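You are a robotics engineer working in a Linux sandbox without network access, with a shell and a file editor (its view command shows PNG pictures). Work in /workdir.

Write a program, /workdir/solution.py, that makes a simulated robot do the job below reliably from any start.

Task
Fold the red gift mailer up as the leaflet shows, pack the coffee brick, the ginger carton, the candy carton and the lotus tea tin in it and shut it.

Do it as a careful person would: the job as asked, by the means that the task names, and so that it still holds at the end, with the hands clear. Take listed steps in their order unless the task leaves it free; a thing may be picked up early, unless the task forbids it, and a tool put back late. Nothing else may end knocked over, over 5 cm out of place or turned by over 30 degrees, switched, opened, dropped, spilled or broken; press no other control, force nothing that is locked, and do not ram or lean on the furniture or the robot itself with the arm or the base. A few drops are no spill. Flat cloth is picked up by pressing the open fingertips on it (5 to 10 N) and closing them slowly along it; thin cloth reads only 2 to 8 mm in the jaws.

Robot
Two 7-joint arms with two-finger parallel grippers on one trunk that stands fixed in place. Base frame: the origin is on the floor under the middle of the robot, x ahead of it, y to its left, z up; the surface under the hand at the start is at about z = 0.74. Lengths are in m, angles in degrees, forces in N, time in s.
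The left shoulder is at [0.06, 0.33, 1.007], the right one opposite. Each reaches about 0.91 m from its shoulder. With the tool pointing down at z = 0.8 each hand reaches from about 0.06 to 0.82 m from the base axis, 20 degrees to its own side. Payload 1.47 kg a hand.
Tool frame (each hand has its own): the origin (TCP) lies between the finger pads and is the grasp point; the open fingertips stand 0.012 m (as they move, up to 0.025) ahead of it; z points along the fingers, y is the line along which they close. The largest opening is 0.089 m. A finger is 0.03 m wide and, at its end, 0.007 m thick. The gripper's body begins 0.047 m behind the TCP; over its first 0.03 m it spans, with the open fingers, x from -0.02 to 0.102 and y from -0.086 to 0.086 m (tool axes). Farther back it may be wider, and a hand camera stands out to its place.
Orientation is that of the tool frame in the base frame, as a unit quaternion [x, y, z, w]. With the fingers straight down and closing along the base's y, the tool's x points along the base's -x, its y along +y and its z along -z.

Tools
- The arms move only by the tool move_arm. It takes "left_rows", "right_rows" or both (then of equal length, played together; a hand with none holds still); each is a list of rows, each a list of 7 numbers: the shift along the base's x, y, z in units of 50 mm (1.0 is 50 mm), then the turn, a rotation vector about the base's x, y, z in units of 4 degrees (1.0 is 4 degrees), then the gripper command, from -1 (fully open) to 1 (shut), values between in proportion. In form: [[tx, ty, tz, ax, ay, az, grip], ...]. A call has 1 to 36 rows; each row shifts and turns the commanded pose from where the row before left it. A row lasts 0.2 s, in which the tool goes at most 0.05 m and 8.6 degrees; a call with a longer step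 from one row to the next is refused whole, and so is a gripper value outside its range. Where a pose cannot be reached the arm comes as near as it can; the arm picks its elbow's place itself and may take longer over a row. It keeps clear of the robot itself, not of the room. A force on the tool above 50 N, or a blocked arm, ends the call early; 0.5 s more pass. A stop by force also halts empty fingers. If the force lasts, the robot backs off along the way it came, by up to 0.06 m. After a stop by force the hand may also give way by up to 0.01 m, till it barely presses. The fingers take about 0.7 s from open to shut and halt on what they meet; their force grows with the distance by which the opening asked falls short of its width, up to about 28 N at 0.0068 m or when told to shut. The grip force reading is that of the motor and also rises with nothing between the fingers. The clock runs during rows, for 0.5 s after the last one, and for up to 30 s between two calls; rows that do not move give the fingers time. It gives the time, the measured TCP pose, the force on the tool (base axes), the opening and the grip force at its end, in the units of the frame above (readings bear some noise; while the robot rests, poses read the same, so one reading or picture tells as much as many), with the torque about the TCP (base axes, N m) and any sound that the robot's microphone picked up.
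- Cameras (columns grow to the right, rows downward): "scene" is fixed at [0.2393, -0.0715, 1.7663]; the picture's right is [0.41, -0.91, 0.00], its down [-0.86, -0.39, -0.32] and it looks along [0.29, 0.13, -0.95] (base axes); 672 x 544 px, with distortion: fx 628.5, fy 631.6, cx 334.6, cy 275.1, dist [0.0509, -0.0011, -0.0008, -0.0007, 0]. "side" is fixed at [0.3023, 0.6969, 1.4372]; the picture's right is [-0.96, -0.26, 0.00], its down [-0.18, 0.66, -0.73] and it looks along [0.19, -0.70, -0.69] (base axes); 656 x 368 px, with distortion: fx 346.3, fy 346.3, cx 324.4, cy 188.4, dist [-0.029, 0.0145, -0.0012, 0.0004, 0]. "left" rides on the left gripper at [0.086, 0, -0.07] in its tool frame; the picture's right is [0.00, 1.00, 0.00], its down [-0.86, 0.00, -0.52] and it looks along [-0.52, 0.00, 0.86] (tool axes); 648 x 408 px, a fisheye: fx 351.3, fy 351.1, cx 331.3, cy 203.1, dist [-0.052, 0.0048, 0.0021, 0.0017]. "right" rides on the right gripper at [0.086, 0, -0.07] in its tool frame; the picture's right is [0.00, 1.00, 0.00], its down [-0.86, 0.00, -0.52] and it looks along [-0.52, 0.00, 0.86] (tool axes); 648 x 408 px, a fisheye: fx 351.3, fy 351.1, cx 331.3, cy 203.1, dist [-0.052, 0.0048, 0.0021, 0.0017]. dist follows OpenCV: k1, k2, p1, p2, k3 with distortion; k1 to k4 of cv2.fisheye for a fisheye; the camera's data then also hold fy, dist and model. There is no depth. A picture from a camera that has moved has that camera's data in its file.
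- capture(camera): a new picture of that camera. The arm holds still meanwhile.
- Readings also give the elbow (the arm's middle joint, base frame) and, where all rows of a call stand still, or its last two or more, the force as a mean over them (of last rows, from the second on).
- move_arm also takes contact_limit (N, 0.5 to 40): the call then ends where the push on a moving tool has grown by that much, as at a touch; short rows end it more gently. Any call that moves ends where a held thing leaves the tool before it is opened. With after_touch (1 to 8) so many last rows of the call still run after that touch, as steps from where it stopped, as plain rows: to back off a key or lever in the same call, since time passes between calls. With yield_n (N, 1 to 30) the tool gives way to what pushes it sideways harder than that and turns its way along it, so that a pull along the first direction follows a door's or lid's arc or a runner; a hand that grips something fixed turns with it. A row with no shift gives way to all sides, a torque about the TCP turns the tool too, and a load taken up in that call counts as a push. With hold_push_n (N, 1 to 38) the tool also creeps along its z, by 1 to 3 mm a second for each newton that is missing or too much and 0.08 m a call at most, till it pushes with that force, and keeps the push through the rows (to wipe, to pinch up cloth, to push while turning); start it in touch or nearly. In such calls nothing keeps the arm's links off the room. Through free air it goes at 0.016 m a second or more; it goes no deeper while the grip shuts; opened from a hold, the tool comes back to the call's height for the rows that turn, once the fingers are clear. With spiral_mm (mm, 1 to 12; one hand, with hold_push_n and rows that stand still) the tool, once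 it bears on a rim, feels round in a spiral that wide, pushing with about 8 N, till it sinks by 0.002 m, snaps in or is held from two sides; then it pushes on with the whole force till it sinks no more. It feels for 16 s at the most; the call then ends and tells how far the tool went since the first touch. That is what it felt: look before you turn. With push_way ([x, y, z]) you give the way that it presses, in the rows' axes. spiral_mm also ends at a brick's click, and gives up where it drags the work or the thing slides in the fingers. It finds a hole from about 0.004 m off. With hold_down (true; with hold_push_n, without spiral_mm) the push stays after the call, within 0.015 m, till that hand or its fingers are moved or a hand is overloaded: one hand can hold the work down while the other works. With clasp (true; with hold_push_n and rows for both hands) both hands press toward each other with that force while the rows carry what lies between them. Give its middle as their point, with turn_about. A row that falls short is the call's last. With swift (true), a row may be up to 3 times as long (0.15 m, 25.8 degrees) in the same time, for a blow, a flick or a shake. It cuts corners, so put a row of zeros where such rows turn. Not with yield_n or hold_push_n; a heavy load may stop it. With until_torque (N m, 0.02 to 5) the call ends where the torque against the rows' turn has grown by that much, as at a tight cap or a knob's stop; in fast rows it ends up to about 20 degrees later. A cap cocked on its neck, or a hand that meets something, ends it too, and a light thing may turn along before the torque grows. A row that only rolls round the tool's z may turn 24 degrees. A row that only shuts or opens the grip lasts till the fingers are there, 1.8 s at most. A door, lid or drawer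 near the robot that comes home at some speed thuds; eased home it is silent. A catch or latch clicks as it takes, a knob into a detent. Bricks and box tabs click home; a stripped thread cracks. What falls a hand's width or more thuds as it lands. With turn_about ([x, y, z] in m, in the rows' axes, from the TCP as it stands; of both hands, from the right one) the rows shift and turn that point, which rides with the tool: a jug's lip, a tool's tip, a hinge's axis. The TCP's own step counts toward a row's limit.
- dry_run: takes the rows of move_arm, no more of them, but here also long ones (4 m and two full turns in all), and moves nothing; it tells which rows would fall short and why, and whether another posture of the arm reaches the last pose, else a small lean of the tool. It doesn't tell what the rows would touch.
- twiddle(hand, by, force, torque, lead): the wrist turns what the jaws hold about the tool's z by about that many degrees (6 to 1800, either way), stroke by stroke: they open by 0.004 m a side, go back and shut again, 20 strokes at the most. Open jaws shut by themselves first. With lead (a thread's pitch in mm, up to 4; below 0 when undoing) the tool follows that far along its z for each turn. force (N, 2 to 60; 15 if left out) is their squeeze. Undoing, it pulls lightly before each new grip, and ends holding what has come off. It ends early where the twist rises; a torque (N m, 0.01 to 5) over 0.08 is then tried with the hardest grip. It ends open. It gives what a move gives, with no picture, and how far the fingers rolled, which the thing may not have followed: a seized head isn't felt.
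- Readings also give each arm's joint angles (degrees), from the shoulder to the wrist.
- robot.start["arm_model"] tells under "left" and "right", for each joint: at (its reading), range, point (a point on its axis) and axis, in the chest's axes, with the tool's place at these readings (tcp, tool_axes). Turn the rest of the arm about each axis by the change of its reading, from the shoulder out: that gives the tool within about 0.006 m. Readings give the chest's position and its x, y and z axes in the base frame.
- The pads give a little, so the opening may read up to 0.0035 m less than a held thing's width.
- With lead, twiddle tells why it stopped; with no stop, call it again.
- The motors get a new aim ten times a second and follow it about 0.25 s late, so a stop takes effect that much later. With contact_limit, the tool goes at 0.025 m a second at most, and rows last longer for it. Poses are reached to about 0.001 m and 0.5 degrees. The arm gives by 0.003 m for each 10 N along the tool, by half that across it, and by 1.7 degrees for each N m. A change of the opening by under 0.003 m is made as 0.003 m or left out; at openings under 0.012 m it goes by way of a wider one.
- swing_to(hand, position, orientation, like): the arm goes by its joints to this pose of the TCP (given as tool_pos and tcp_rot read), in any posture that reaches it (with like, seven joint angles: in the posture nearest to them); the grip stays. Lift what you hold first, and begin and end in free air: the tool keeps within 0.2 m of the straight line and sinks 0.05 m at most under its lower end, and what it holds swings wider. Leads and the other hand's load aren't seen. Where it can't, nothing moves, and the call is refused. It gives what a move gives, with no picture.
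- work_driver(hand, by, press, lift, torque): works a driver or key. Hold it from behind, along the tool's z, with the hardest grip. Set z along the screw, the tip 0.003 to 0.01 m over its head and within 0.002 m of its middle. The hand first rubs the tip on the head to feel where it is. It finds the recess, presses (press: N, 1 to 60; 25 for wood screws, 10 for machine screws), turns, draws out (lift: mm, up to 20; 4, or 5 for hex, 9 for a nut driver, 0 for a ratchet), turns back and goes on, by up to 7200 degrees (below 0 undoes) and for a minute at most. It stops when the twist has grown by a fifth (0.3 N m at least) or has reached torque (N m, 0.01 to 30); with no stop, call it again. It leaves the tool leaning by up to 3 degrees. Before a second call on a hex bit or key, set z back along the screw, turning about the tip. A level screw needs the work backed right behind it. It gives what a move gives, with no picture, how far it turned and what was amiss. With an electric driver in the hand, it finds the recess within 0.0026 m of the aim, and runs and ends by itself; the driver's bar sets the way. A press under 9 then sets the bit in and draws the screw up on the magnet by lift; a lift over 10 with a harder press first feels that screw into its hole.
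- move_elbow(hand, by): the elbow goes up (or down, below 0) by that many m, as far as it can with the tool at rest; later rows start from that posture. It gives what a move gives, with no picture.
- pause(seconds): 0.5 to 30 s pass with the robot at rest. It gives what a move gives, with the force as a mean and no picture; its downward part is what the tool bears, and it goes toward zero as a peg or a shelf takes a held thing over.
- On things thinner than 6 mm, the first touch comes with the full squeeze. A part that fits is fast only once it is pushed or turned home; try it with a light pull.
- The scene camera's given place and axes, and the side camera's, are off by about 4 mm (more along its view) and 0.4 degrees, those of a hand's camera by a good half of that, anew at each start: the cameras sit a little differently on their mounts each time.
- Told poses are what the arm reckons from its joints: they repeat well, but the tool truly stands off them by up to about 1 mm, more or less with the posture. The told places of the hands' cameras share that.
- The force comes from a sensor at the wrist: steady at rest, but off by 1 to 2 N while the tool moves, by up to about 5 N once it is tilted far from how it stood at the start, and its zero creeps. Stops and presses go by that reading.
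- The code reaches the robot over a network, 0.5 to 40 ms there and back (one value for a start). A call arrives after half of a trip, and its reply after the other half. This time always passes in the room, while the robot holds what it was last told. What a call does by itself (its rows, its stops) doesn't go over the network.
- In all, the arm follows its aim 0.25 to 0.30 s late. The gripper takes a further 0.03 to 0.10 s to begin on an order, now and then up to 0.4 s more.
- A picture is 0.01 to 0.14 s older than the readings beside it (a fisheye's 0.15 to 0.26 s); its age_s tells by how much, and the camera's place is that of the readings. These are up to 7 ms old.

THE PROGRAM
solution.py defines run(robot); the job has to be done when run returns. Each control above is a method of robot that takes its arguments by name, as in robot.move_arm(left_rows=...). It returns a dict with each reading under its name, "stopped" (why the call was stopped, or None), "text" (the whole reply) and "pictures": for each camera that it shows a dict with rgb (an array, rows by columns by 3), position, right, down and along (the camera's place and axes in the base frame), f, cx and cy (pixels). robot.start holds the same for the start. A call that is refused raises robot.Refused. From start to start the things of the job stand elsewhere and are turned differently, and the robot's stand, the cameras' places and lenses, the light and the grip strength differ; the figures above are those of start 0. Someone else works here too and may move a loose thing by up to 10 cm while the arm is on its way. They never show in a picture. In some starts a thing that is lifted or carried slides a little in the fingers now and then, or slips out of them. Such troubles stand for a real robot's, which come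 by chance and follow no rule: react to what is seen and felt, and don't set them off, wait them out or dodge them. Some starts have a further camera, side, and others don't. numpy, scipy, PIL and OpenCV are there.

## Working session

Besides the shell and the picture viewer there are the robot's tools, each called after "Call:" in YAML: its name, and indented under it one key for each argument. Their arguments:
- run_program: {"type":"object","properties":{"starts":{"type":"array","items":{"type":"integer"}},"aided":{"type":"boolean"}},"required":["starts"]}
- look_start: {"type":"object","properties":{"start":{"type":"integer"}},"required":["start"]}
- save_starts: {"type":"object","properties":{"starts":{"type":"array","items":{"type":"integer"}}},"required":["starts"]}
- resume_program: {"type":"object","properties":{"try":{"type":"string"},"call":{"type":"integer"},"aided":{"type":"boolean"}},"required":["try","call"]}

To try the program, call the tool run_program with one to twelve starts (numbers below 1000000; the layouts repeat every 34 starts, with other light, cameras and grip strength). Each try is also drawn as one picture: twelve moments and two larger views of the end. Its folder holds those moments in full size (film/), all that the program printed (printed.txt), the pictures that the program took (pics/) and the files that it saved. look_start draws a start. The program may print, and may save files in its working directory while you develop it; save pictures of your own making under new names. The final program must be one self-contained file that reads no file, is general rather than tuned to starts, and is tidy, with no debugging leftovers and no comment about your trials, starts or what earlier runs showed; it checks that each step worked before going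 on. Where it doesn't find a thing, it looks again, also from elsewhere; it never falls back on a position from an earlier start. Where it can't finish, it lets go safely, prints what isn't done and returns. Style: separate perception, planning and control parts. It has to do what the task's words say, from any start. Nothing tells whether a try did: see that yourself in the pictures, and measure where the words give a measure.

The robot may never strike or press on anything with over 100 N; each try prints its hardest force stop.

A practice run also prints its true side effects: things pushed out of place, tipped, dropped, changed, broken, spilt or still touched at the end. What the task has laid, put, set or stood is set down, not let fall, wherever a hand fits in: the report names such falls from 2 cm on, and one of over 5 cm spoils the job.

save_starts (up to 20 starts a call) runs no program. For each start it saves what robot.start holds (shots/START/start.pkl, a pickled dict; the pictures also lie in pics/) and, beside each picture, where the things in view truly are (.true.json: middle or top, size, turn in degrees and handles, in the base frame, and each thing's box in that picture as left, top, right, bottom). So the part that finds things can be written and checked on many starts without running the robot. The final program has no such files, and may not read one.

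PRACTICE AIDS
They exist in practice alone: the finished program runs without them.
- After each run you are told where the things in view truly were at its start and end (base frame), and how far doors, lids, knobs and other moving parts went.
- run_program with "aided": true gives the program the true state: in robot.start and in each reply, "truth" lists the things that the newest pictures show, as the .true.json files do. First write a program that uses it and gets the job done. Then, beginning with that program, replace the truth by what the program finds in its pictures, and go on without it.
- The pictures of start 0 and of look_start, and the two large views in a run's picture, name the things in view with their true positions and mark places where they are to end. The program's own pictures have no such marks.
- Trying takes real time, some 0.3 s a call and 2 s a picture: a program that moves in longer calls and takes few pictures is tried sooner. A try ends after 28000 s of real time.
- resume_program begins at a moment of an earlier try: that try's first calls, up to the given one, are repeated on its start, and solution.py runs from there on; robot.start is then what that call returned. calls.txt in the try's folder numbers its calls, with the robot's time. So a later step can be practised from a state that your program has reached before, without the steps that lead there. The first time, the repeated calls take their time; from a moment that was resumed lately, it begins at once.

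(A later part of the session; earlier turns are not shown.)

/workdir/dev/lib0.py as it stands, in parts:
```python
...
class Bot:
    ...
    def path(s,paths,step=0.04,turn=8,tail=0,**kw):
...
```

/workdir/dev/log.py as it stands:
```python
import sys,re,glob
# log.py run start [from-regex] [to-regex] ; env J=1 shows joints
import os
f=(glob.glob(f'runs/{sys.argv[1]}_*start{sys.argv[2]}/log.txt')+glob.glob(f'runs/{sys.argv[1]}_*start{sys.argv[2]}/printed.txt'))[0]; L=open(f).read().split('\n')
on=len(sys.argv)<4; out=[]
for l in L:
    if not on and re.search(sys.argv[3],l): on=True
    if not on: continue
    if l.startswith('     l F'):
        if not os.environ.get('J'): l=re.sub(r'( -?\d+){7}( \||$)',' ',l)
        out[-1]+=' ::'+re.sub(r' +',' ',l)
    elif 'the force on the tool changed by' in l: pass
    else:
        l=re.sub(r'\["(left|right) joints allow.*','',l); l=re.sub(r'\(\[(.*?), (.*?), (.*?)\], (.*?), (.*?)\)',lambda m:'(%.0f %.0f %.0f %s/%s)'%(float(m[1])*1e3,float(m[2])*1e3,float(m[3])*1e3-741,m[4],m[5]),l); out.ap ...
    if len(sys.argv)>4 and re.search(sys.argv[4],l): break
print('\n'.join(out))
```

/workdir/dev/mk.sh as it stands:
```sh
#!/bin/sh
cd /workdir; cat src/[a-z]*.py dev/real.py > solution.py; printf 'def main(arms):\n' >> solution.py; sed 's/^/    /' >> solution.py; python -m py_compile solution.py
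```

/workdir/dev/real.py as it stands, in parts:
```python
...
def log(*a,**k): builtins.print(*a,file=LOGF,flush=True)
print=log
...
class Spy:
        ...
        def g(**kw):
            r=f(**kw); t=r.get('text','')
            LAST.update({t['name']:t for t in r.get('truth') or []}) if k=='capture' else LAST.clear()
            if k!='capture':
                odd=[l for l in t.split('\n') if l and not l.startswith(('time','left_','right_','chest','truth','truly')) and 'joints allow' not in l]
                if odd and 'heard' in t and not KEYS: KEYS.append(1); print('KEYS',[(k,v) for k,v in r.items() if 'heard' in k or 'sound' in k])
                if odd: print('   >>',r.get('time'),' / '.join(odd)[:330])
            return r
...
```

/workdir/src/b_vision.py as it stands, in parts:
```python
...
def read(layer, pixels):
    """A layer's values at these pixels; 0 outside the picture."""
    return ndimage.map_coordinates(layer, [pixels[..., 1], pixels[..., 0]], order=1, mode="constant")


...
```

Call:
resume_program:
  try: "065_start61"
  call: 409
  aided: true

```text
start 61: the program ran to its end; ended at 1034 s after 485 calls; force stops 0; side effects: none; picture: runs/086_start61/film.png
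truly, at the start (base frame, m): red gift mailer middle [0.532, -0.109, 0.741], turned -69.0 degrees; coffee brick middle [0.603, 0.157, 0.753], turned -71.0 degrees; red gift mailer inside top [0.536, -0.107, 0.743], turned -69.0 degrees; ginger carton middle [0.557, 0.268, 0.752], turned 12.0 degrees; candy carton middle [0.729, -0.528, 0.751], turned 137.0 degrees; lotus tea tin middle [0.559, -0.421, 0.753], turned 124.0 degrees; red gift mailer right front ear middle [0.495, -0.259, 0.741], turned to -0.0 degrees (shut 90.0, open 0.0); red gift mailer right inner wall middle [0.604, -0.293, 0.741], turned to 0.0 degrees (shut 90.0, open 0.0); red gift mailer right wall top middle [0.592, -0.263, 0.741], turned to 0.0 degrees (shut 90.0, open 0.0); red gift mailer right outer wall middle [0.58, -0.233, 0.741], turned to -0.0 degrees (shut 90.0, open 0.0); red gift mailer left inner wall middle [0.461, 0.076, 0.741], turned to 0.0 degrees (shut 90.0, open 0.0); red gift mailer front wall middle [0.449, -0.141, 0.741], turned to 0.0 degrees (shut 90.0, open 0.0); red gift mailer left wall top middle [0.473, 0.046, 0.741], turned to 0.0 degrees (shut 90.0, open 0.0); red gift mailer left front ear middle [0.404, -0.022, 0.741], turned to -0.0 degrees (shut 90.0, open 0.0); red gift mailer left outer wall middle [0.485, 0.016, 0.741], turned to -0.0 degrees (shut 90.0, open 0.0); red gift mailer right back ear middle [0.661, -0.195, 0.741], turned to 0.0 degrees (shut 90.0, open 0.0)
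truly, at the end (base frame, m): red gift mailer right wall top middle [0.536, -0.092, 0.801], turned to 88.7 degrees (shut 90.0, open 0.0); red gift mailer left wall top middle [0.544, 0.109, 0.8], turned to 90.5 degrees (shut 90.0, open 0.0); red gift mailer right outer wall middle [0.536, -0.095, 0.771], turned to 89.5 degrees (shut 90.0, open 0.0); red gift mailer left outer wall middle [0.544, 0.112, 0.771], turned to 89.5 degrees (shut 90.0, open 0.0); red gift mailer right lid wing middle [0.536, -0.084, 0.776], turned to 88.9 degrees (shut 90.0, open 0.0); red gift mailer right inner wall middle [0.536, -0.088, 0.772], turned to 90.6 degrees (shut 90.0, open 0.0); red gift mailer left inner wall middle [0.544, 0.105, 0.771], turned to 88.8 degrees (shut 90.0, open 0.0); red gift mailer lid middle [0.54, 0.008, 0.798], turned to 91.1 degrees (shut 90.0, open 0.0); red gift mailer front wall middle [0.479, 0.011, 0.771], turned to 89.2 degrees (shut 90.0, open 0.0); red gift mailer back wall middle [0.6, 0.006, 0.771], turned to 91.1 degrees (shut 90.0, open 0.0)
truly, parts that move: red gift mailer right front ear turns from 90 (shut) to 0 (open) degrees: -0 at the start, -0 to 89.5 on the way, 89.5 at the end; red gift mailer right inner wall turns from 90 (shut) to 0 (open) degrees: 0 at the start, 0 to 90.6 on the way, 90.6 at the end; red gift mailer right wall top turns from 90 (shut) to 0 (open) degrees: 0 at the start, 0 to 91.5 on the way, 88.7 at the end; red gift mailer right outer wall turns from 90 (shut) to 0 (open) degrees: -0 at the start, -0 to 89.7 on the way, 89.5 at the end; red gift mailer left inner wall turns from 90 (shut) to 0 (open) degrees: 0 at the start, 0 to 88.8 on the way, 88.8 at the end; red gift mailer front wall turns from 90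 (shut) to 0 (open) degrees: 0 at the start, 0 to 89.5 on the way, 89.2 at the end; red gift mailer left wall top turns from 90 (shut) to 0 (open) degrees: 0 at the start, 0 to 92.9 on the way, 90.5 at the end; red gift mailer left front ear turns from 90 (shut) to 0 (open) degrees: -0 at the start, -0 to 89.6 on the way, 89.5 at the end
done
```

```bash
cd /workdir; python dev/log.py 086 61 | sed -E "s/\{'name.*'centre': (\[[^]]*\]).*'yaw': ([-0-9.]*), 'tilt': ([0-9]*).*/\1 \2 \3/; s/ (F|B|L|Ro|Rt|Ri|Lo|Lt|Li|rf|rb|lf|lb)=-?[0-9]+( |$)/ /g" | grep -v "slide\|inhand" | cut -c1-150
```

```text
 see ginger carton [576. 371.1 89.9] err [ 1. 2.1 -0.1] n 42 0.91 like 0.99
[gripped ginger carton] t 480.5 (536 1 0 -91.0/0) Rt=91 Lo=90 Li=87 lb=90 :: l F[ 0.1 -0.1 0.4] w69.3 r F[ 0.2 -0.2 0.5] w0.0 
 see mailer [535.4 2.2 -90.8] err [-0.6 1.2 0.2] L=-9(?) n 401 0.96
STAGED ginger carton 146 45 (array([-143.6, -16.5, 12. ]), 136.0, 0)
The ginger carton slipped out of the fingers.
[put ginger carton] t 494.2 (536 1 0 -91.0/0) B=89 Rt=91 Lt=93 :: l F[0.2 0. 0.4] w0.0 r F[0.3 0. 0.3] w0.0 
 inbox cof [-34.5 -26.6 16. ] 0/0 | gin [-144.7 -17.5 12. ] 47/0 | can [ 47.3 -17.2 14. ] 0/0
 packed ginger carton red 1.00 like 0.00
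 see ginger carton [564. 95. -24.] err [ 43. -51. 20.] n 0 0.00 like 0.07
 inside ginger carton 0.0
 heap ginger carton 673 [521.6 143. 775. ] [0.521, 0.146, 0.752] 136.0 0
 heap ginger carton 667 [524.3 145.2 775. ] [0.521, 0.146, 0.752] 136.0 0
 see mailer [536. 2.3 -91.1] err [ 0. 1.3 -0.1] L=-9(-9) n 346 0.91
[shifted] t 512.4 (536 -53 0 -91.0/0) Rt=90 Lo=90 Li=87 :: l F[ 0.2 -0.2 0.4] w88.9 r F[ 0.3 -0.2 0.4] w29.7 
 inbox cof [-34.6 -25.6 16. ] 0/0 | can [ 47.3 -17.2 14. ] 0/0
 heap ginger carton 718 [525.1 140.3 775. ] [0.521, 0.148, 0.752] 138.0 0
 heap ginger carton 636 [526. 146.7 775. ] [0.521, 0.148, 0.752] 138.0 0
[probed ginger carton] t 521.9 (536 -53 0 -91.0/0) B=89 Rt=90 Lt=93 lb=90 :: l F[0.3 0. 0.4] w0.0 r F[ 0.3 -0. 0.4] w29.7 
 see ginger carton [521.4 150. -42.2] err [ 0.4 2. -0.2] n 43 0.90 like 0.66
 see ginger carton [521.7 149.6 -42.2] err [ 0.7 1.6 -0.2] n 33 0.97 like 1.00
[gripped ginger carton] t 538.4 (536 -53 0 -91.0/0) B=89 Rt=90 Lt=93 lf=90 :: l F[0.1 0. 0.8] w68.9 r F[ 0.1 -0.1 -0. ] w29.7 
 see mailer [536. -51.9 -91. ] err [-0. 1.1 -0. ] L=-9(?) n 414 0.96
STAGED ginger carton 128 0 (array([-196.7, 47.6, 12. ]), -154.0, 180)
The ginger carton slipped out of the fingers.
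[put ginger carton] t 553.5 (536 -53 0 -91.0/0) B=89 Rt=90 Lt=93 :: l F[0.3 0.4 0.1] w0.0 r F[0.3 0.2 0.1] w29.7 
 inbox cof [-34.6 -25.6 16. ] 0/0 | can [ 47.3 -17.2 14. ] 0/0
 packed ginger carton red 1.00 like 0.00
 inside ginger carton 0.0
 heap ginger carton 907 [583.6 131.9 775. ] [0.587, 0.144, 0.752] -154.0 180
 heap ginger carton 749 [586.9 143.4 775. ] [0.587, 0.144, 0.752] -154.0 180
 see ginger carton [587.4 146. 26.2] err [0.4 2. 0.2] n 36 0.75 like 1.00
 see ginger carton [586.5 145.7 25.7] err [-0.5 1.7 -0.3] n 33 0.62 like 1.00
[gripped ginger carton] t 573.5 (536 -53 0 -91.0/0) B=89 Rt=90 Lt=93 rf=90 :: l F[0.3 0.2 0.4] w43.1 r F[ 0.3 -0.2 0.4] w29.7 
set down at [ 0.9 0.3 -0.2] [0. 0.3 0.7]
 see ginger carton [576.1 304.4 89.3] err None n 41 0.89 like 1.00
[gripped ginger carton] t 593.9 (536 -53 0 -91.0/0) L=-9 Rt=90 Lt=93 :: l F[0.4 0.1 0.4] w69.3 r F[ 0.5 -0.1 0.7] w29.7 
 see mailer [536. -51.7 -91. ] err [0. 1.3 0. ] L=-9(?) n 408 0.95
STAGED ginger carton 115 0 (array([-125.6, -8.1, 35. ]), 89.0, 90)
The ginger carton slipped out of the fingers.
[put ginger carton] t 607.9 (536 -53 0 -91.0/0) B=89 Rt=90 Lt=93 :: l F[0.6 0.3 0.2] w0.0 r F[ 0.4 -0.2 0.5] w29.7 
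 inbox cof [-34.6 -25.6 16. ] 0/0 | gin [-126.9 -8.2 35. ] 0/90 | can [ 47.3 -17.2 14. ] 0/0
 packed ginger carton red 1.00 like 0.00
 see ginger carton [557. 45. -48.] err [ 27. -29. 43.] n 0 0.00 like 0.13
 inside ginger carton 0.0
 heap ginger carton 462 [530.7 88.7 775. ] [0.53, 0.074, 0.775] 89.0 90
 heap ginger carton 342 [529.8 77.3 775. ] [0.53, 0.074, 0.775] 89.0 90
 see mailer [536.3 -51.2 -90.9] err [0.3 1.8 0.1] L=-9(-9) n 359 0.97
[shifted] t 625.8 (536 -107 0 -91.0/0) Rt=89 Lo=90 Li=87 :: l F[ 0.7 0.2 -0.1] w88.9 r F[ 0.4 0. -0.1] w29.7 
 inbox cof [-34.6 -25.6 16. ] 0/0 | can [ 47.3 -18.2 14. ] -1/0
 heap ginger carton 616 [529.9 80.7 775. ] [0.53, 0.074, 0.775] 89.0 90
 heap ginger carton 371 [529.6 79.1 775. ] [0.53, 0.074, 0.775] 89.0 90
[probed ginger carton] t 637.4 (536 -107 0 -91.0/0) B=89 Rt=89 Lt=93 lf=90 :: l F[0. 0.2 1.2] w23.5 r F[0.5 0.1 0.3] w29.7 
set down at [ 1. -0.8 -0.1] [ 0.3 -0.1 0.1]
 heap ginger carton 0 None [0.517, 0.304, 0.752] -180.0 0
 see ginger carton [519.1 304.3 -1.6] err [ 2.1 0.3 -1.6] n 35 0.76 like 1.00
 heap ginger carton 570 [527.8 295.4 775. ] [0.517, 0.304, 0.752] -180.0 0
 heap ginger carton 533 [527.5 302.4 775. ] [0.517, 0.304, 0.752] -180.0 0
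[probed ginger carton] t 670.7 (536 -107 0 -91.0/0) L=-9 Rt=89 Lt=93 :: l F[ 0.3 0.1 -0.1] w0.0 r F[0.5 0.1 0.3] w29.7 
 see ginger carton [517.3 304.9 0.1] err [0.3 0.9 0.1] n 29 0.63 like 0.78
 see ginger carton [517.3 305. -0.3] err [ 0.3 1. -0.3] n 43 0.96 like 0.50
[gripped ginger carton] t 686.0 (536 -107 0 -91.0/0) L=-9 Rt=89 Lt=93 :: l F[0. 0.1 1.4] w69.3 r F[ 0.6 -0.2 0.4] w29.7 
 see mailer [ 536.1 -105.5 -91.4] err [ 0.1 1.5 -0.4] L=-9(?) n 405 0.95
set down at [-0.1 -0.4 -0.8] [ 0. -0.3 0.2]
[put ginger carton] t 703.1 (536 -107 0 -91.0/0) B=89 Rt=89 Lt=93 :: l F[0.3 0.3 0. ] w0.0 r F[ 0.7 -0.3 0.6] w29.7 
 inbox cof [-34.6 -25.6 16. ] 0/0 | gin [37.5 29.7 15. ] 0/0 | can [ 47.3 -18.2 14. ] -1/0
 packed ginger carton red 0.00 like 0.62
KEPT s8 706.3
 see lotus tea tin [ 559.4 -421.5 -0. ] err [ 0.4 -0.5 0. ] n 32 0.94 like 0.47
[gripped lotus tea tin] t 716.0 (536 -107 0 -91.0/0) Rt=89 Lo=90 Li=87 rb=90 :: l F[ 0.2 0.1 -0.2] w0.0 r F[ 0.4 -0.3 0.7] w49.5 
 see mailer [ 536.4 -105.4 -91.6] err [ 0.4 1.6 -0.6] L=-8(?) n 408 0.92
STAGED lotus tea tin 138 0 (array([139.2, -20.5, 13. ]), -179.0, 0)
The lotus tea tin slipped out of the fingers.
[put lotus tea tin] t 730.8 (536 -106 0 -91.0/0) B=89 Ro=90 Ri=90 :: l F[ 0.3 0.1 -0.1] w0.0 r F[0.6 0. 0.4] w0.0 
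 inbox cof [-33.6 -25.6 16. ] 0/0 | gin [38.5 29.7 15. ] 0/0 | can [ 48.3 -18.2 14. ] -1/0 | lot [138.4 -21.6 13. ] -88/0
 packed lotus tea tin red 1.00 like 0.00
 inside lotus tea tin 0.017850192
 heap lotus tea tin 355 [ 511.5 -239.3 775. ] [0.512, -0.244, 0.753] -179.0 0
 heap lotus tea tin 445 [ 511.8 -243.6 775. ] [0.512, -0.244, 0.753] -179.0 0
 see mailer [ 537.4 -105.6 -91.6] err [ 1.4 0.4 -0.6] L=-8(-9) n 294 0.97
[shifted] t 747.6 (536 -51 0 -92.0/0) Rt=89 Lo=90 Li=88 :: l F[ 0.1 0.2 -0.5] w29.7 r F[ 0.9 -0.4 0.5] w88.9 
 inbox cof [-34.1 -26.2 16. ] 0/0 | gin [37. 30.3 15. ] 1/0 | can [ 47.6 -17.3 14. ] 0/0
 heap lotus tea tin 442 [ 511.2 -236. 775. ] [0.512, -0.244, 0.753] -179.0 0
 heap lotus tea tin 445 [ 512. -243.4 775. ] [0.512, -0.244, 0.753] -179.0 0
[probed lotus tea tin] t 757.4 (536 -51 0 -92.0/0) B=89 Ro=90 Ri=90 rf=90 :: l F[ 0. 0.2 -0.1] w29.7 r F[ 0.8 -0.2 0.5] w0.0 
 see lotus tea tin [ 510.6 -245.7 0. ] err [-1.4 -1.7 0. ] n 31 0.72 like 0.76
 see lotus tea tin [ 511.4 -243.7 0. ] err [-0.6 0.3 0. ] n 35 0.88 like 0.38
[gripped lotus tea tin] t 772.2 (536 -51 0 -92.0/0) B=89 Ro=90 Ri=90 Lt=92 :: l F[ 0.3 0. -0. ] w29.7 r F[ 0.6 -0.4 0.5] w49.9 
 see mailer [536.3 -49.8 -91.9] err [0.3 1.2 0.1] L=-9(?) n 400 0.95
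STAGED lotus tea tin 122 0 (array([118.5, -7.4, 25. ]), 163.0, 90)
The lotus tea tin slipped out of the fingers.
[put lotus tea tin] t 788.4 (536 -51 0 -92.0/0) B=89 Ro=90 Ri=90 :: l F[ 0.3 0. -0.1] w29.7 r F[ 0.9 -0.1 0.6] w0.0 
 inbox cof [-34.1 -26.2 16. ] 0/0 | gin [37. 30.3 15. ] 1/0 | can [ 47.6 -17.3 14. ] 0/0 | lot [117.3 -6.9 25. ] 75/90
 packed lotus tea tin red 1.00 like 0.00
 see lotus tea tin [ 544. -141. 0.] err [19. 27. 0.] n 0 0.00 like 0.07
 inside lotus tea tin 1.6025968
 heap lotus tea tin 179 [ 524.1 -175.6 775. ] [0.525, -0.168, 0.765] 163.0 90
 heap lotus tea tin 248 [ 524.4 -172.5 775. ] [0.525, -0.168, 0.765] 163.0 90
 see mailer [536.5 -51.4 -92.2] err [ 0.5 -0.4 -0.2] L=-8(-9) n 230 0.93
[shifted] t 804.6 (536 5 0 -92.0/0) Rt=89 Lo=90 Li=89 :: l F[-0.2 -0.1 -0.2] w29.7 r F[ 0.6 -0.4 0.6] w88.9 
 inbox cof [-34.1 -26.2 16. ] 0/0 | gin [37. 29.3 15. ] 0/0 | can [ 47.6 -17.3 14. ] 0/0
 heap lotus tea tin 345 [ 526.4 -167.9 775. ] [0.528, -0.169, 0.765] -171.0 88
 heap lotus tea tin 293 [ 528.2 -170.7 775. ] [0.528, -0.169, 0.765] -171.0 88
[probed lotus tea tin] t 815.7 (536 5 0 -92.0/0) B=90 Ro=90 Ri=90 :: l F[ 0.3 0. -0.2] w29.7 r F[ 0.7 -0.2 0.9] w26.0 
set down at [-0.1 0.2 -0.7] [ 0.6 -0.3 1.4]
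 heap lotus tea tin 462 [ 575.3 -331. 775. ] [0.576, -0.342, 0.753] 81.0 0
 heap lotus tea tin 455 [ 576.6 -340.5 775. ] [0.576, -0.342, 0.753] 81.0 0
[probed lotus tea tin] t 843.0 (536 5 0 -92.0/0) Ro=90 Ri=90 Lt=91 :: l F[ 0.3 0.3 -0.1] w29.7 r F[ 0.6 -0.2 0.7] w0.0 
 see lotus tea tin [ 575.5 -340.7 -0. ] err [-0.5 1.3 0. ] n 31 0.70 like 0.71
 see lotus tea tin [ 576.2 -340.8 -0. ] err [0.2 1.2 0. ] n 34 0.89 like 0.51
[gripped lotus tea tin] t 858.4 (536 5 0 -92.0/0) Ro=90 Ri=90 Lt=91 :: l F[ 0.1 0.2 -0.1] w29.7 r F[ 0.8 -0.2 0.8] w49.5 
 see mailer [535.9 6.7 -92. ] err [-0.1 1.7 -0. ] L=-9(?) n 419 0.97
STAGED lotus tea tin 112 0 (array([285.1, -4.8, 13. ]), 138.0, 0)
The lotus tea tin slipped out of the fingers.
[put lotus tea tin] t 873.2 (536 6 0 -92.0/0) B=90 Ro=90 Ri=90 :: l F[0.3 0.1 0.1] w29.7 r F[ 0.8 -0.2 0.6] w0.0 
 inbox cof [-33.1 -26.2 16. ] 0/0 | gin [38. 29.3 15. ] 0/0 | can [ 48.6 -17.3 14. ] 0/0
 packed lotus tea tin red 1.00 like 0.00
 inside lotus tea tin 24.554674
 heap lotus tea tin 86 [ 520.8 -232.5 775. ] [0.521, -0.278, 0.753] 138.0 0
 see lotus tea tin [ 520.2 -279.7 0. ] err [-0.8 -1.7 0. ] n 35 0.80 like 0.98
 heap lotus tea tin 444 [ 520.2 -269.7 775. ] [0.521, -0.278, 0.753] 138.0 0
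 heap lotus tea tin 449 [ 521.2 -276.5 775. ] [0.521, -0.278, 0.753] 138.0 0
[probed lotus tea tin] t 897.5 (536 6 0 -92.0/0) B=90 Rt=89 Lo=90 Li=89 :: l F[-0.1 0.4 0.3] w29.7 r F[ 0.8 -0.1 0.6] w0.0 
 see lotus tea tin [ 520.5 -276.9 -0. ] err [-0.5 1.1 0. ] n 34 0.76 like 0.71
 see lotus tea tin [ 521.8 -277.7 -0. ] err [0.8 0.3 0. ] n 34 0.94 like 0.41
[gripped lotus tea tin] t 912.7 (536 6 0 -92.0/0) B=90 Rt=89 Lo=90 Li=89 :: l F[-0.1 0.5 0.1] w29.7 r F[ 0.7 -0.3 0.8] w49.9 
 see mailer [535.9 6.7 -92.1] err [-0.1 0.7 -0.1] L=-9(?) n 410 0.95
set down at [-0.1 0.7 -0.4] [ 0.7 -0.2 0.9]
[put lotus tea tin] t 928.7 (536 8 0 -92.0/0) B=90 Ro=90 Ri=90 :: l F[0.2 0.4 0.3] w29.7 r F[0.7 0.1 0.6] w0.0 
 inbox cof [-33.1 -26.2 16. ] 0/0 | gin [38. 29.3 15. ] 0/0 | can [ 48.6 -17.3 14. ] 0/0 | lot [-48.1 29.3 16. ] -72/0
 packed lotus tea tin red 0.00 like 0.94
KEPT s9 931.9
 see mailer [536.9 8.3 -92.1] err [ 0.9 0.3 -0.1] L=-9(?) T=1(-0) lw=3(0) rw=2(1) n 385 0.89
[tuck pinched] t 955.8 (538 8 1 -92.0/0) Rt=89 Lt=91 lf=90 :: l F[0.4 0.5 0.3] w2.9 r F[0.9 0.2 0.8] w2.9 
[tuck over] t 963.6 (538 8 0 -92.0/0) T=112 Lo=90 Li=89 lb=90 :: l F[ 1.1 -1. 0.6] w2.9 r F[0.5 0.6 3.7] w2.9 
[tuck left] t 977.3 (539 8 1 -92.0/0) B=90 T=64 Lt=91 lf=90 :: l F[0.2 0.7 0.1] w2.9 r F[1.2 0. 0.5] w29.9 
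[wings pinched] t 982.7 (539 8 1 -92.0/0) Ro=90 Ri=90 Lt=91 lb=90 :: l F[0.4 0.7 0.2] w2.9 r F[ 1.3 -0.2 0.7] w2.9 
[wings in] t 985.8 (538 8 0 -92.0/0) T=64 Ri=90 Li=89 lb=90 rw=92 lw=92 :: l F[-0.2 -1.6 3. ] w3.3 r F[1.1 2.1 0.2] w3.3 
[lid tipped] t 988.1 (540 8 1 -92.0/0) Rt=89 Lo=90 Li=89 lf=90 rw=92 lw=92 :: l F[ 0.3 -1.3 0.6] w3.3 r F[2. 1.6 1.4] w3.3 
[presser on] t 996.2 (540 9 0 -92.0/0) L=42 T=64 Lt=90 lf=90 rw=87 lw=92 :: l F[-1.5 0.3 1.7] w2.9 r F[4.7 0. 5.1] w49.9 
[lid half] t 1006.3 (538 9 0 -92.0/0) B=91 T=61 Ri=91 Li=89 rw=88 lw=88 :: l F[0. 0.6 0. ] w0.0 r F[ 2.3 -0.5 4. ] w49.9 
[tuck pushed] t 1008.9 (540 8 0 -92.0/0) B=91 T=116 Lt=90 lf=90 rw=88 lw=88 :: l F[-3.8 1.1 1.9] w0.0 r F[ 2.8 -0.6 1.7] w49.9 
[tuck in] t 1010.4 (540 9 0 -92.0/0) B=91 T=104 Ri=91 rf=90 rw=88 lw=88 :: l F[-5. 1. -2.] w0.0 r F[ 3.8 -0.4 7.7] w50.4 
[guide off] t 1012.4 (540 8 0 -92.0/0) B=91 T=102 Ri=91 Li=89 rw=88 lw=88 :: l F[-0.4 0.2 0.2] w0.0 r F[ 1.1 -1.4 4.5] w49.9 
KEPT s10 1012.4
feel False [-1. 1. 86.9]
[pressed] t 1014.0 (540 8 0 -92.0/0) B=91 T=92 Ri=91 Li=89 rw=89 lw=89 :: l F[-0.1 0.4 -0.1] w0.0 r F[2. 0.3 5.3] w49.9 
feel [ -0.3 -25.1 81.7]
[pressed front] t 1021.4 (540 8 0 -92.0/0) B=91 T=88 Ri=91 Li=89 rw=89 lw=89 :: l F[-0.1 0.5 0. ] w0.0 r F[-0.7 -1.7 5.6] w50.4 
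 see mailer [540.5 8.4 -92.5] err None L=89(?) n 620 0.94
[shut] t 1034.0 None B=91 Ro=90 Ri=91 Lt=90 rw=89 :: l F[-0.1 0.5 0.1] w0.0 r F[ 0.8 -0.3 0.9] w49.9 
 likeliest lid (90, 87, 84, 80, 70, 50) [ 0. -28.5 -71.8 -132.9 -292.8 -983. ]
 likeliest tuck (90, 60, 30) [ 0. -196.2 -396.9]
KEPT s11 1034.0
```

```bash
cd /workdir; cat > dev/short.sh <<'EOF'
#!/bin/sh
python dev/log.py $1 $2 | sed -E "s/\{'name.*'centre': (\[[^]]*\]).*'yaw': ([-0-9.]*), 'tilt': ([0-9]*).*/\1 \2 \3/; s/ (F|B|Ro|Rt|Ri|Lo|Lt|Li|rf|rb|lf|lb)=-?[0-9]+//g; s/ ::.*//" | grep -v "slide\|inhand" | cut -c1-150
EOF
(echo "restore('065_start61/s6'); STAGE={'ginger carton':[(100,0),(85,0)],'lotus tea tin':[(100,0),(85,0),(55,0)]}"; cat dev/stage_carry.txt; echo "job(7,9)"; echo "shift_mailer(arms,eyes,on_table(544,-91,-80),RIGHT)"; echo "job(9,11)") | sh dev/mk.sh
```

```text
(no output)
```

Call:
resume_program:
  try: "065_start61"
  call: 409
  aided: true

```text
start 61: the program ran to its end; ended at 537 s after 66 calls; force stops 1, the hardest at 55 N; side effects: tet box right roll is still touched; tet tea is still touched; picture: runs/087_start61/film.png
truly, at the start (base frame, m): red gift mailer middle [0.532, -0.109, 0.741], turned -69.0 degrees; coffee brick middle [0.603, 0.157, 0.753], turned -71.0 degrees; red gift mailer inside top [0.536, -0.107, 0.743], turned -69.0 degrees; ginger carton middle [0.557, 0.268, 0.752], turned 12.0 degrees; candy carton middle [0.729, -0.528, 0.751], turned 137.0 degrees; lotus tea tin middle [0.559, -0.421, 0.753], turned 124.0 degrees; red gift mailer right front ear middle [0.495, -0.259, 0.741], turned to -0.0 degrees (shut 90.0, open 0.0); red gift mailer right inner wall middle [0.604, -0.293, 0.741], turned to 0.0 degrees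 (shut 90.0, open 0.0); red gift mailer right wall top middle [0.592, -0.263, 0.741], turned to 0.0 degrees (shut 90.0, open 0.0); red gift mailer right outer wall middle [0.58, -0.233, 0.741], turned to -0.0 degrees (shut 90.0, open 0.0); red gift mailer left inner wall middle [0.461, 0.076, 0.741], turned to 0.0 degrees (shut 90.0, open 0.0); red gift mailer front wall middle [0.449, -0.141, 0.741], turned to 0.0 degrees (shut 90.0, open 0.0); red gift mailer left wall top middle [0.473, 0.046, 0.741], turned to 0.0 degrees (shut 90.0, open 0.0); red gift mailer left front ear middle [0.404, -0.022, 0.741], turned to -0.0 degrees (shut 90.0, open 0.0); red gift mailer left outer wall middle [0.485, 0.016, 0.741], turned to -0.0 degrees (shut 90.0, open 0.0); red gift mailer right back ear middle [0.661, -0.195, 0.741], turned to 0.0 degrees (shut 90.0, open 0.0)
truly, at the end (base frame, m): red gift mailer middle [0.537, -0.012, 0.741], turned -91.0 degrees; coffee brick middle [0.512, 0.024, 0.756], turned -91.0 degrees; red gift mailer inside top [0.541, -0.012, 0.743], turned -91.0 degrees; ginger carton middle [0.532, 0.088, 0.814], turned 89.0 degrees; candy carton middle [0.519, -0.06, 0.754], turned 89.0 degrees; lotus tea tin middle [0.537, -0.092, 0.79], turned 179.0 degrees; red gift mailer right wall top middle [0.536, -0.113, 0.8], turned to 91.9 degrees (shut 90.0, open 0.0); red gift mailer right inner wall middle [0.536, -0.109, 0.771], turned to 87.4 degrees (shut 90.0, open 0.0); red gift mailer right outer wall middle [0.536, -0.116, 0.771], turned to 89.5 degrees (shut 90.0, open 0.0); red gift mailer right front ear middle [0.502, -0.112, 0.77], turned to 89.5 degrees (shut 90.0, open 0.0); red gift mailer right lid wing middle [0.607, -0.127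, 0.86], turned to 1.3 degrees (shut 90.0, open 0.0); red gift mailer front wall middle [0.476, -0.012, 0.771], turned to 89.3 degrees (shut 90.0, open 0.0); red gift mailer lid middle [0.608, -0.013, 0.859], turned to -9.2 degrees (shut 90.0, open 0.0); red gift mailer back wall middle [0.598, -0.013, 0.771], turned to 89.3 degrees (shut 90.0, open 0.0); red gift mailer tuck flap middle [0.623, -0.013, 0.942], turned to -0.0 degrees (shut 90.0, open 0.0); red gift mailer left wall top middle [0.538, 0.088, 0.8], turned to 92.6 degrees (shut 90.0, open 0.0)
truly, parts that move: red gift mailer right front ear turns from 90 (shut) to 0 (open) degrees: -0 at the start, -0 to 89.5 on the way, 89.5 at the end; red gift mailer right inner wall turns from 90 (shut) to 0 (open) degrees: 0 at the start, 0 to 88 on the way, 87.4 at the end; red gift mailer right wall top turns from 90 (shut) to 0 (open) degrees: 0 at the start, 0 to 91.9 on the way, 91.9 at the end; red gift mailer right outer wall turns from 90 (shut) to 0 (open) degrees: -0 at the start, -0 to 89.5 on the way, 89.5 at the end; red gift mailer left inner wall turns from 90 (shut) to 0 (open) degrees: 0 at the start, 0 to 86.7 on the way, 86.7 at the end; red gift mailer front wall turns from 90 (shut) to 0 (open) degrees: 0 at the start, 0 to 89.3 on the way, 89.3 at the end; red gift mailer left wall top turns from 90 (shut) to 0 (open) degrees: 0 at the start, 0 to 92.6 on the way, 92.6 at the end; red gift mailer left front ear turns from 90 (shut) to 0 (open) degrees: -0 at the start, -0 to 89.5 on the way, 89.5 at the end
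done
TROUBLE a move was stopped: stopped in row 2 (right hand): the force on the tool passed its limit at 55 N (the readings are from after the stop); the commanded pose is now the measured one
```

```bash
cd /workdir; sh dev/short.sh 087 61
```

```text
 see ginger carton [576. 371.1 89.9] err [ 1. 2.1 -0.1] n 42 0.91 like 0.99
[gripped ginger carton] t 480.3 (536 1 0 -91.0/0)
 see mailer [535.4 2.1 -90.8] err [-0.6 1.1 0.2] L=-9(?) n 392 0.95
STAGED ginger carton 100 0 (array([-98.8, -5.8, 74. ]), 89.0, 2)
The ginger carton slipped out of the fingers.
[put ginger carton] t 494.9 (536 1 0 -91.0/0) L=-9
 inbox cof [-34.5 -26.6 16. ] 0/0 | gin [-99.9 -6.7 74. ] 0/2 | can [ 47.3 -17.2 14. ] 0/0
 packed ginger carton red 1.00 like 0.00
 see ginger carton [542.9 95.2 87.5] err [11.9 -5.8 -1.5] n 14 1.00 like 0.93
KEPT s8 503.4
 see lotus tea tin [ 559.5 -421.6 0. ] err [ 0.5 -0.6 0. ] n 32 0.84 like 0.44
[gripped lotus tea tin] t 513.1 (536 1 0 -91.0/0) L=-9
 see mailer [535.7 2. -90.8] err [-0.3 1. 0.2] L=-9(?) n 379 0.95
STAGED lotus tea tin 100 0 (array([100.1, -5.3, 75. ]), -173.0, 1)
The lotus tea tin slipped out of the fingers.
[put lotus tea tin] t 528.0 (536 1 0 -91.0/0) L=-9
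 inbox cof [-34.5 -26.6 16. ] 0/0 | gin [-99.9 -6.7 74. ] 0/2 | can [ 47.3 -17.2 14. ] 0/0 | lot [99.1 -5.3 75. ] -82/1
 packed lotus tea tin red 1.00 like 0.00
 see lotus tea tin [539.6 -96.4 0. ] err [10.6 1.6 0. ] n 5 0.71 like 0.83
 see lotus tea tin [520.2 -63.7 -0. ] err [-8.8 34.3 0. ] n 5 0.83 like 0.25
 inside lotus tea tin 1209.7339
KEPT s9 531.2
 see mailer [535.4 1.7 -90.9] err [-0.6 0.7 0.1] L=-9(-9) n 347 0.96
 >> 536.8 stops so far: 1, the hardest at 55 N / stopped in row 2 (right hand): the force on the tool passed its limit at 55 N (the readings are from 
TROUBLE a move was stopped: stopped in row 2 (right hand): the force on the tool passed its limit at 55 N (the readings are from after the stop); the 
[trouble] t 536.8 (537 -12 0 -91.0/0) L=-9
```

```bash
cd /workdir; python - <<'EOF'
import glob,re,os
for f in sorted(glob.glob('runs/*/log.txt')):
    L=open(f).read().split('\n'); g=None; gate=False
    for i,l in enumerate(L):
        m=re.match(r'\[(gripped|probed) (.*?)\] t ([\d.]+)',l)
        if m: g=(m[2],float(m[3])); gate=False
        if l.startswith('   slide'): gate=True
        if 'left the tool' in l and g and any('slipped out' in x and 'blank' not in x for x in L[i:i+4]):
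            t=float(l.split()[1]); print(os.path.dirname(f)[5:],g[0],'%.1f s after the grip'%(t-g[1]),'past the gate' if gate else '')
EOF
echo; grep -c "slipped out" runs/0[6-8]*/printed.txt | grep -v ":0"
```

```text
runs/072_start111/printed.txt:1
runs/072_start112/printed.txt:1
runs/083_start143/printed.txt:1
runs/083_start167/printed.txt:1
runs/084_start146/printed.txt:1
runs/084_start149/printed.txt:1
runs/084_start150/printed.txt:1
runs/084_start152/printed.txt:2
```

```bash
cd /workdir; grep -l "slipped" runs/*/log.txt runs/*/printed.txt | tr '\n' ' '; echo; grep -h "left the tool" runs/*/log.txt | cut -c1-160 | head -30; python - <<'EOF'
import glob
# unaided runs: show the calls round each slip (a grip call followed by the carry)
for r in ['072_start111','072_start112','083_start143','083_start167','084_start146','084_start149','084_start150']:
    L=[l.split() for l in open(f'runs/{r}/calls.txt') if l[0].isdigit()]
    s=''.join({'move_arm':'m','capture':'c','swing_to':'s','pause':'p'}[l[3]] for l in L)
    print(r,open(f'runs/{r}/printed.txt').read().replace('\n',' | ')); print('   ',s[-260:-60])
EOF
```

```text
runs/075_start133/log.txt runs/076_start133/log.txt runs/077_start133/log.txt runs/078_start133/log.txt runs/081_start133/log.txt runs/085_start61/log.txt runs/086_start61/log.txt runs/087_start61/log.txt runs/072_start111/printed.txt runs/072_start112/printed.txt runs/083_start143/printed.txt runs/083_start167/printed.txt runs/084_start146/printed.txt runs/084_start149/printed.txt runs/084_start150/printed.txt runs/084_start152/printed.txt 
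   >> 603.1 stopped in row 2 (right hand): the held thing left the tool; the commanded pose is now the measured one
   >> 362.9 stopped in row 7 (left hand): the held thing left the tool; the commanded pose is now the measured one
   >> 53.7 stopped in row 7 (left hand): the held thing left the tool; the commanded pose is now the measured one
   >> 404.6 stopped in row 5 (left hand): the held thing left the tool; the commanded pose is now the measured one
   >> 488.6 stopped in row 5 (left hand): the held thing left the tool; the commanded pose is now the measured one
   >> 624.2 stopped in row 1 (right hand): the held thing left the tool; the commanded pose is now the measured one
   >> 352.8 stopped in row 3 (left hand): the held thing left the tool; the commanded pose is now the measured one
   >> 343.8 stopped in row 5 (right hand): the held thing left the tool; the commanded pose is now the measured one
   >> 388.6 stopped in row 9 (left hand): the held thing left the tool; the commanded pose is now the measured one
   >> 412.9 stopped in row 5 (left hand): the held thing left the tool; the commanded pose is now the measured one
   >> 442.9 stopped in row 5 (left hand): the held thing left the tool; the commanded pose is now the measured one
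   >> 571.3 stopped in row 8 (right hand): the held thing left the tool; the commanded pose is now the measured one
   >> 375.1 stopped in row 9 (right hand): the held thing left the tool; the commanded pose is now the measured one
   >> 399.8 stopped in row 5 (right hand): the held thing left the tool; the commanded pose is now the measured one
   >> 440.3 stopped in row 5 (left hand): the held thing left the tool; the commanded pose is now the measured one
   >> 559.9 stopped in row 5 (left hand): the held thing left the tool; the commanded pose is now the measured one
   >> 618.4 stopped in row 5 (left hand): the held thing left the tool; the commanded pose is now the measured one
   >> 398.1 stopped in row 6 (right hand): the held thing left the tool; the commanded pose is now the measured one
   >> 433.4 stopped in row 9 (right hand): the held thing left the tool; the commanded pose is now the measured one
   >> 355.4 stopped in row 9 (right hand): the held thing left the tool; the commanded pose is now the measured one
   >> 380.9 stopped in row 5 (right hand): the held thing left the tool; the commanded pose is now the measured one
   >> 424.8 stopped in row 3 (left hand): the held thing left the tool; the commanded pose is now the measured one
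   >> 452.1 stopped in row 5 (left hand): the held thing left the tool; the commanded pose is now the measured one
   >> 351.8 stopped in row 5 (right hand): the held thing left the tool; the commanded pose is now the measured one
   >> 388.3 stopped in row 2 (left hand): the held thing left the tool; the commanded pose is now the measured one
   >> 449.0 stopped in row 6 (left hand): the held thing left the tool; the commanded pose is now the measured one
   >> 509.2 stopped in row 5 (left hand): the held thing left the tool; the commanded pose is now the measured one
   >> 636.6 stopped in row 7 (right hand): the held thing left the tool; the commanded pose is now the measured one
   >> 654.5 stopped in row 5 (right hand): the held thing left the tool; the commanded pose is now the measured one
   >> 355.4 stopped in row 5 (right hand): the held thing left the tool; the commanded pose is now the measured one
072_start111 The candy carton slipped out of the fingers. | The mailer is folded, packed and shut. | 
    mmpmmsmmmmmmmmpmmpmmmmsscccmmmmcccmmmmmmmsmcccmcccmmmmmmmmmmmmmmmmmmmmmmmmmmmmmmmmmmmmmmmmmmmmmmmsscccmmsmcmmmmcccmmmmmmcmmmsmcmmmmmmmcmcmmmmmcmmmsmcmmmmcccmmmmmmcmmmsmcmmmmcccmmmmmmcmmmsmcmmmmcccmmmm
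072_start112 The coffee brick slipped out of the fingers. | The mailer is folded, packed and shut. | 
    mmmmpmmmmmsscccmmmmmmpmmpmmsmmmmmmmmpmmpmmmmsscccmmmmcccmmmmmmmsmcccmcccmmmmmmmmmmmmmmmmmmmmmmmmmmmmmmmmmmmmmmmmmmmmmmmsscccmmsmcmmmmcccmmmmmmcmmmsmcmmmmcccmmmmmmcmmmsmcmmmmcccmmmmmmcmmmsmcmmmmcccmmmm
083_start143 The ginger carton slipped out of the fingers. | The mailer is folded, packed and shut. | 
    mmmmmpmmpmmmmsscccmmmmcccmmmmmmmsmcccmcccmmmmmmmmmmmmmmmmmmmmmmmmmmmmmmmmmmmmmmmmmmmmmmmmsscccmmsmcmmmmcccmmmmmmcmmmsmcmmmmcccmmmmmmcmmmsmcmmmmcccmmmmcmcmcmcmmmmmcmmmsmcmmmmcccmmmmmmcmmmsmcmmmmcccmmmm
083_start167 The lotus tea tin slipped out of the fingers. | The mailer is folded, packed and shut. | 
    mpmmsmmmmmmmmpmmpmmmmsscccmmmmcccmmmmmmmsmcccmcccmmmmmmmmmmmmmmmmmmmmmmmmmmmmmmmmmmmmmmmmmmmmmmmmsscccmmsmcmmmmcccmmmmmmcmmmsmcmmmmcccmmmmmmcmmmsmcmmmmcccmmmmmmcmmmsmcmmmmmmmcmcmmmmmcmmmsmcmmmmcccmmmm
084_start146 The lotus tea tin slipped out of the fingers. | The mailer is folded, packed and shut. | 
    mmmmpmmmmmsscccmmmmmmpmmpmmsmmmmmmmmpmmpmmmmsscccmmmmcccmmmmmmmsmcccmcccmmmmmmmmmmmmmmmmmmmmmmmmmmmmmmmmmmmmmmmmmmmmmmmsscccmmsmcmmmmcccmmmmmmcmmmsmcmmmmcccmmmmmmcmmmsmcmmmmcccmmmmmmcmmmsmcmmmmcccmmmm
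084_start149 The coffee brick slipped out of the fingers. | The mailer is folded, packed and shut. | 
    mpmmsmmmmmmmmpmmpmmmmsscccmmmmcccmmmmmmmsmcccmcccmmmmmmmmmmmmmmmmmmmmmmmmmmmmmmmmmmmmmmmmmmmmmmmmsscccmmsmcmmmmmmmcmcmmmmmcmmmsmcmmmmcccmmmmmmcmmmsmcmmmmcccmmmmmmcmmmsmcmmmmcccmmmmmmcmmmsmcmmmmcccmmmm
084_start150 The ginger carton slipped out of the fingers. | The mailer is folded, packed and shut. | 
    mmmmpmmmmmsscccmmmmmmpmmpmmsmmmmmmmmpmmpmmmmsscccmmmmcccmmmmmmmsmcccmcccmmmmmmmmmmmmmmmmmmmmmmmmmmmmmmmmmmmmmmmmmmmmmmmsscccmmsmcmmmmcccmmmmmmcmmmsmcmmmmcccmmmmmmcmmmsmcmmmmcccmmmmmmcmmmsmcmmmmcccmmmm
```

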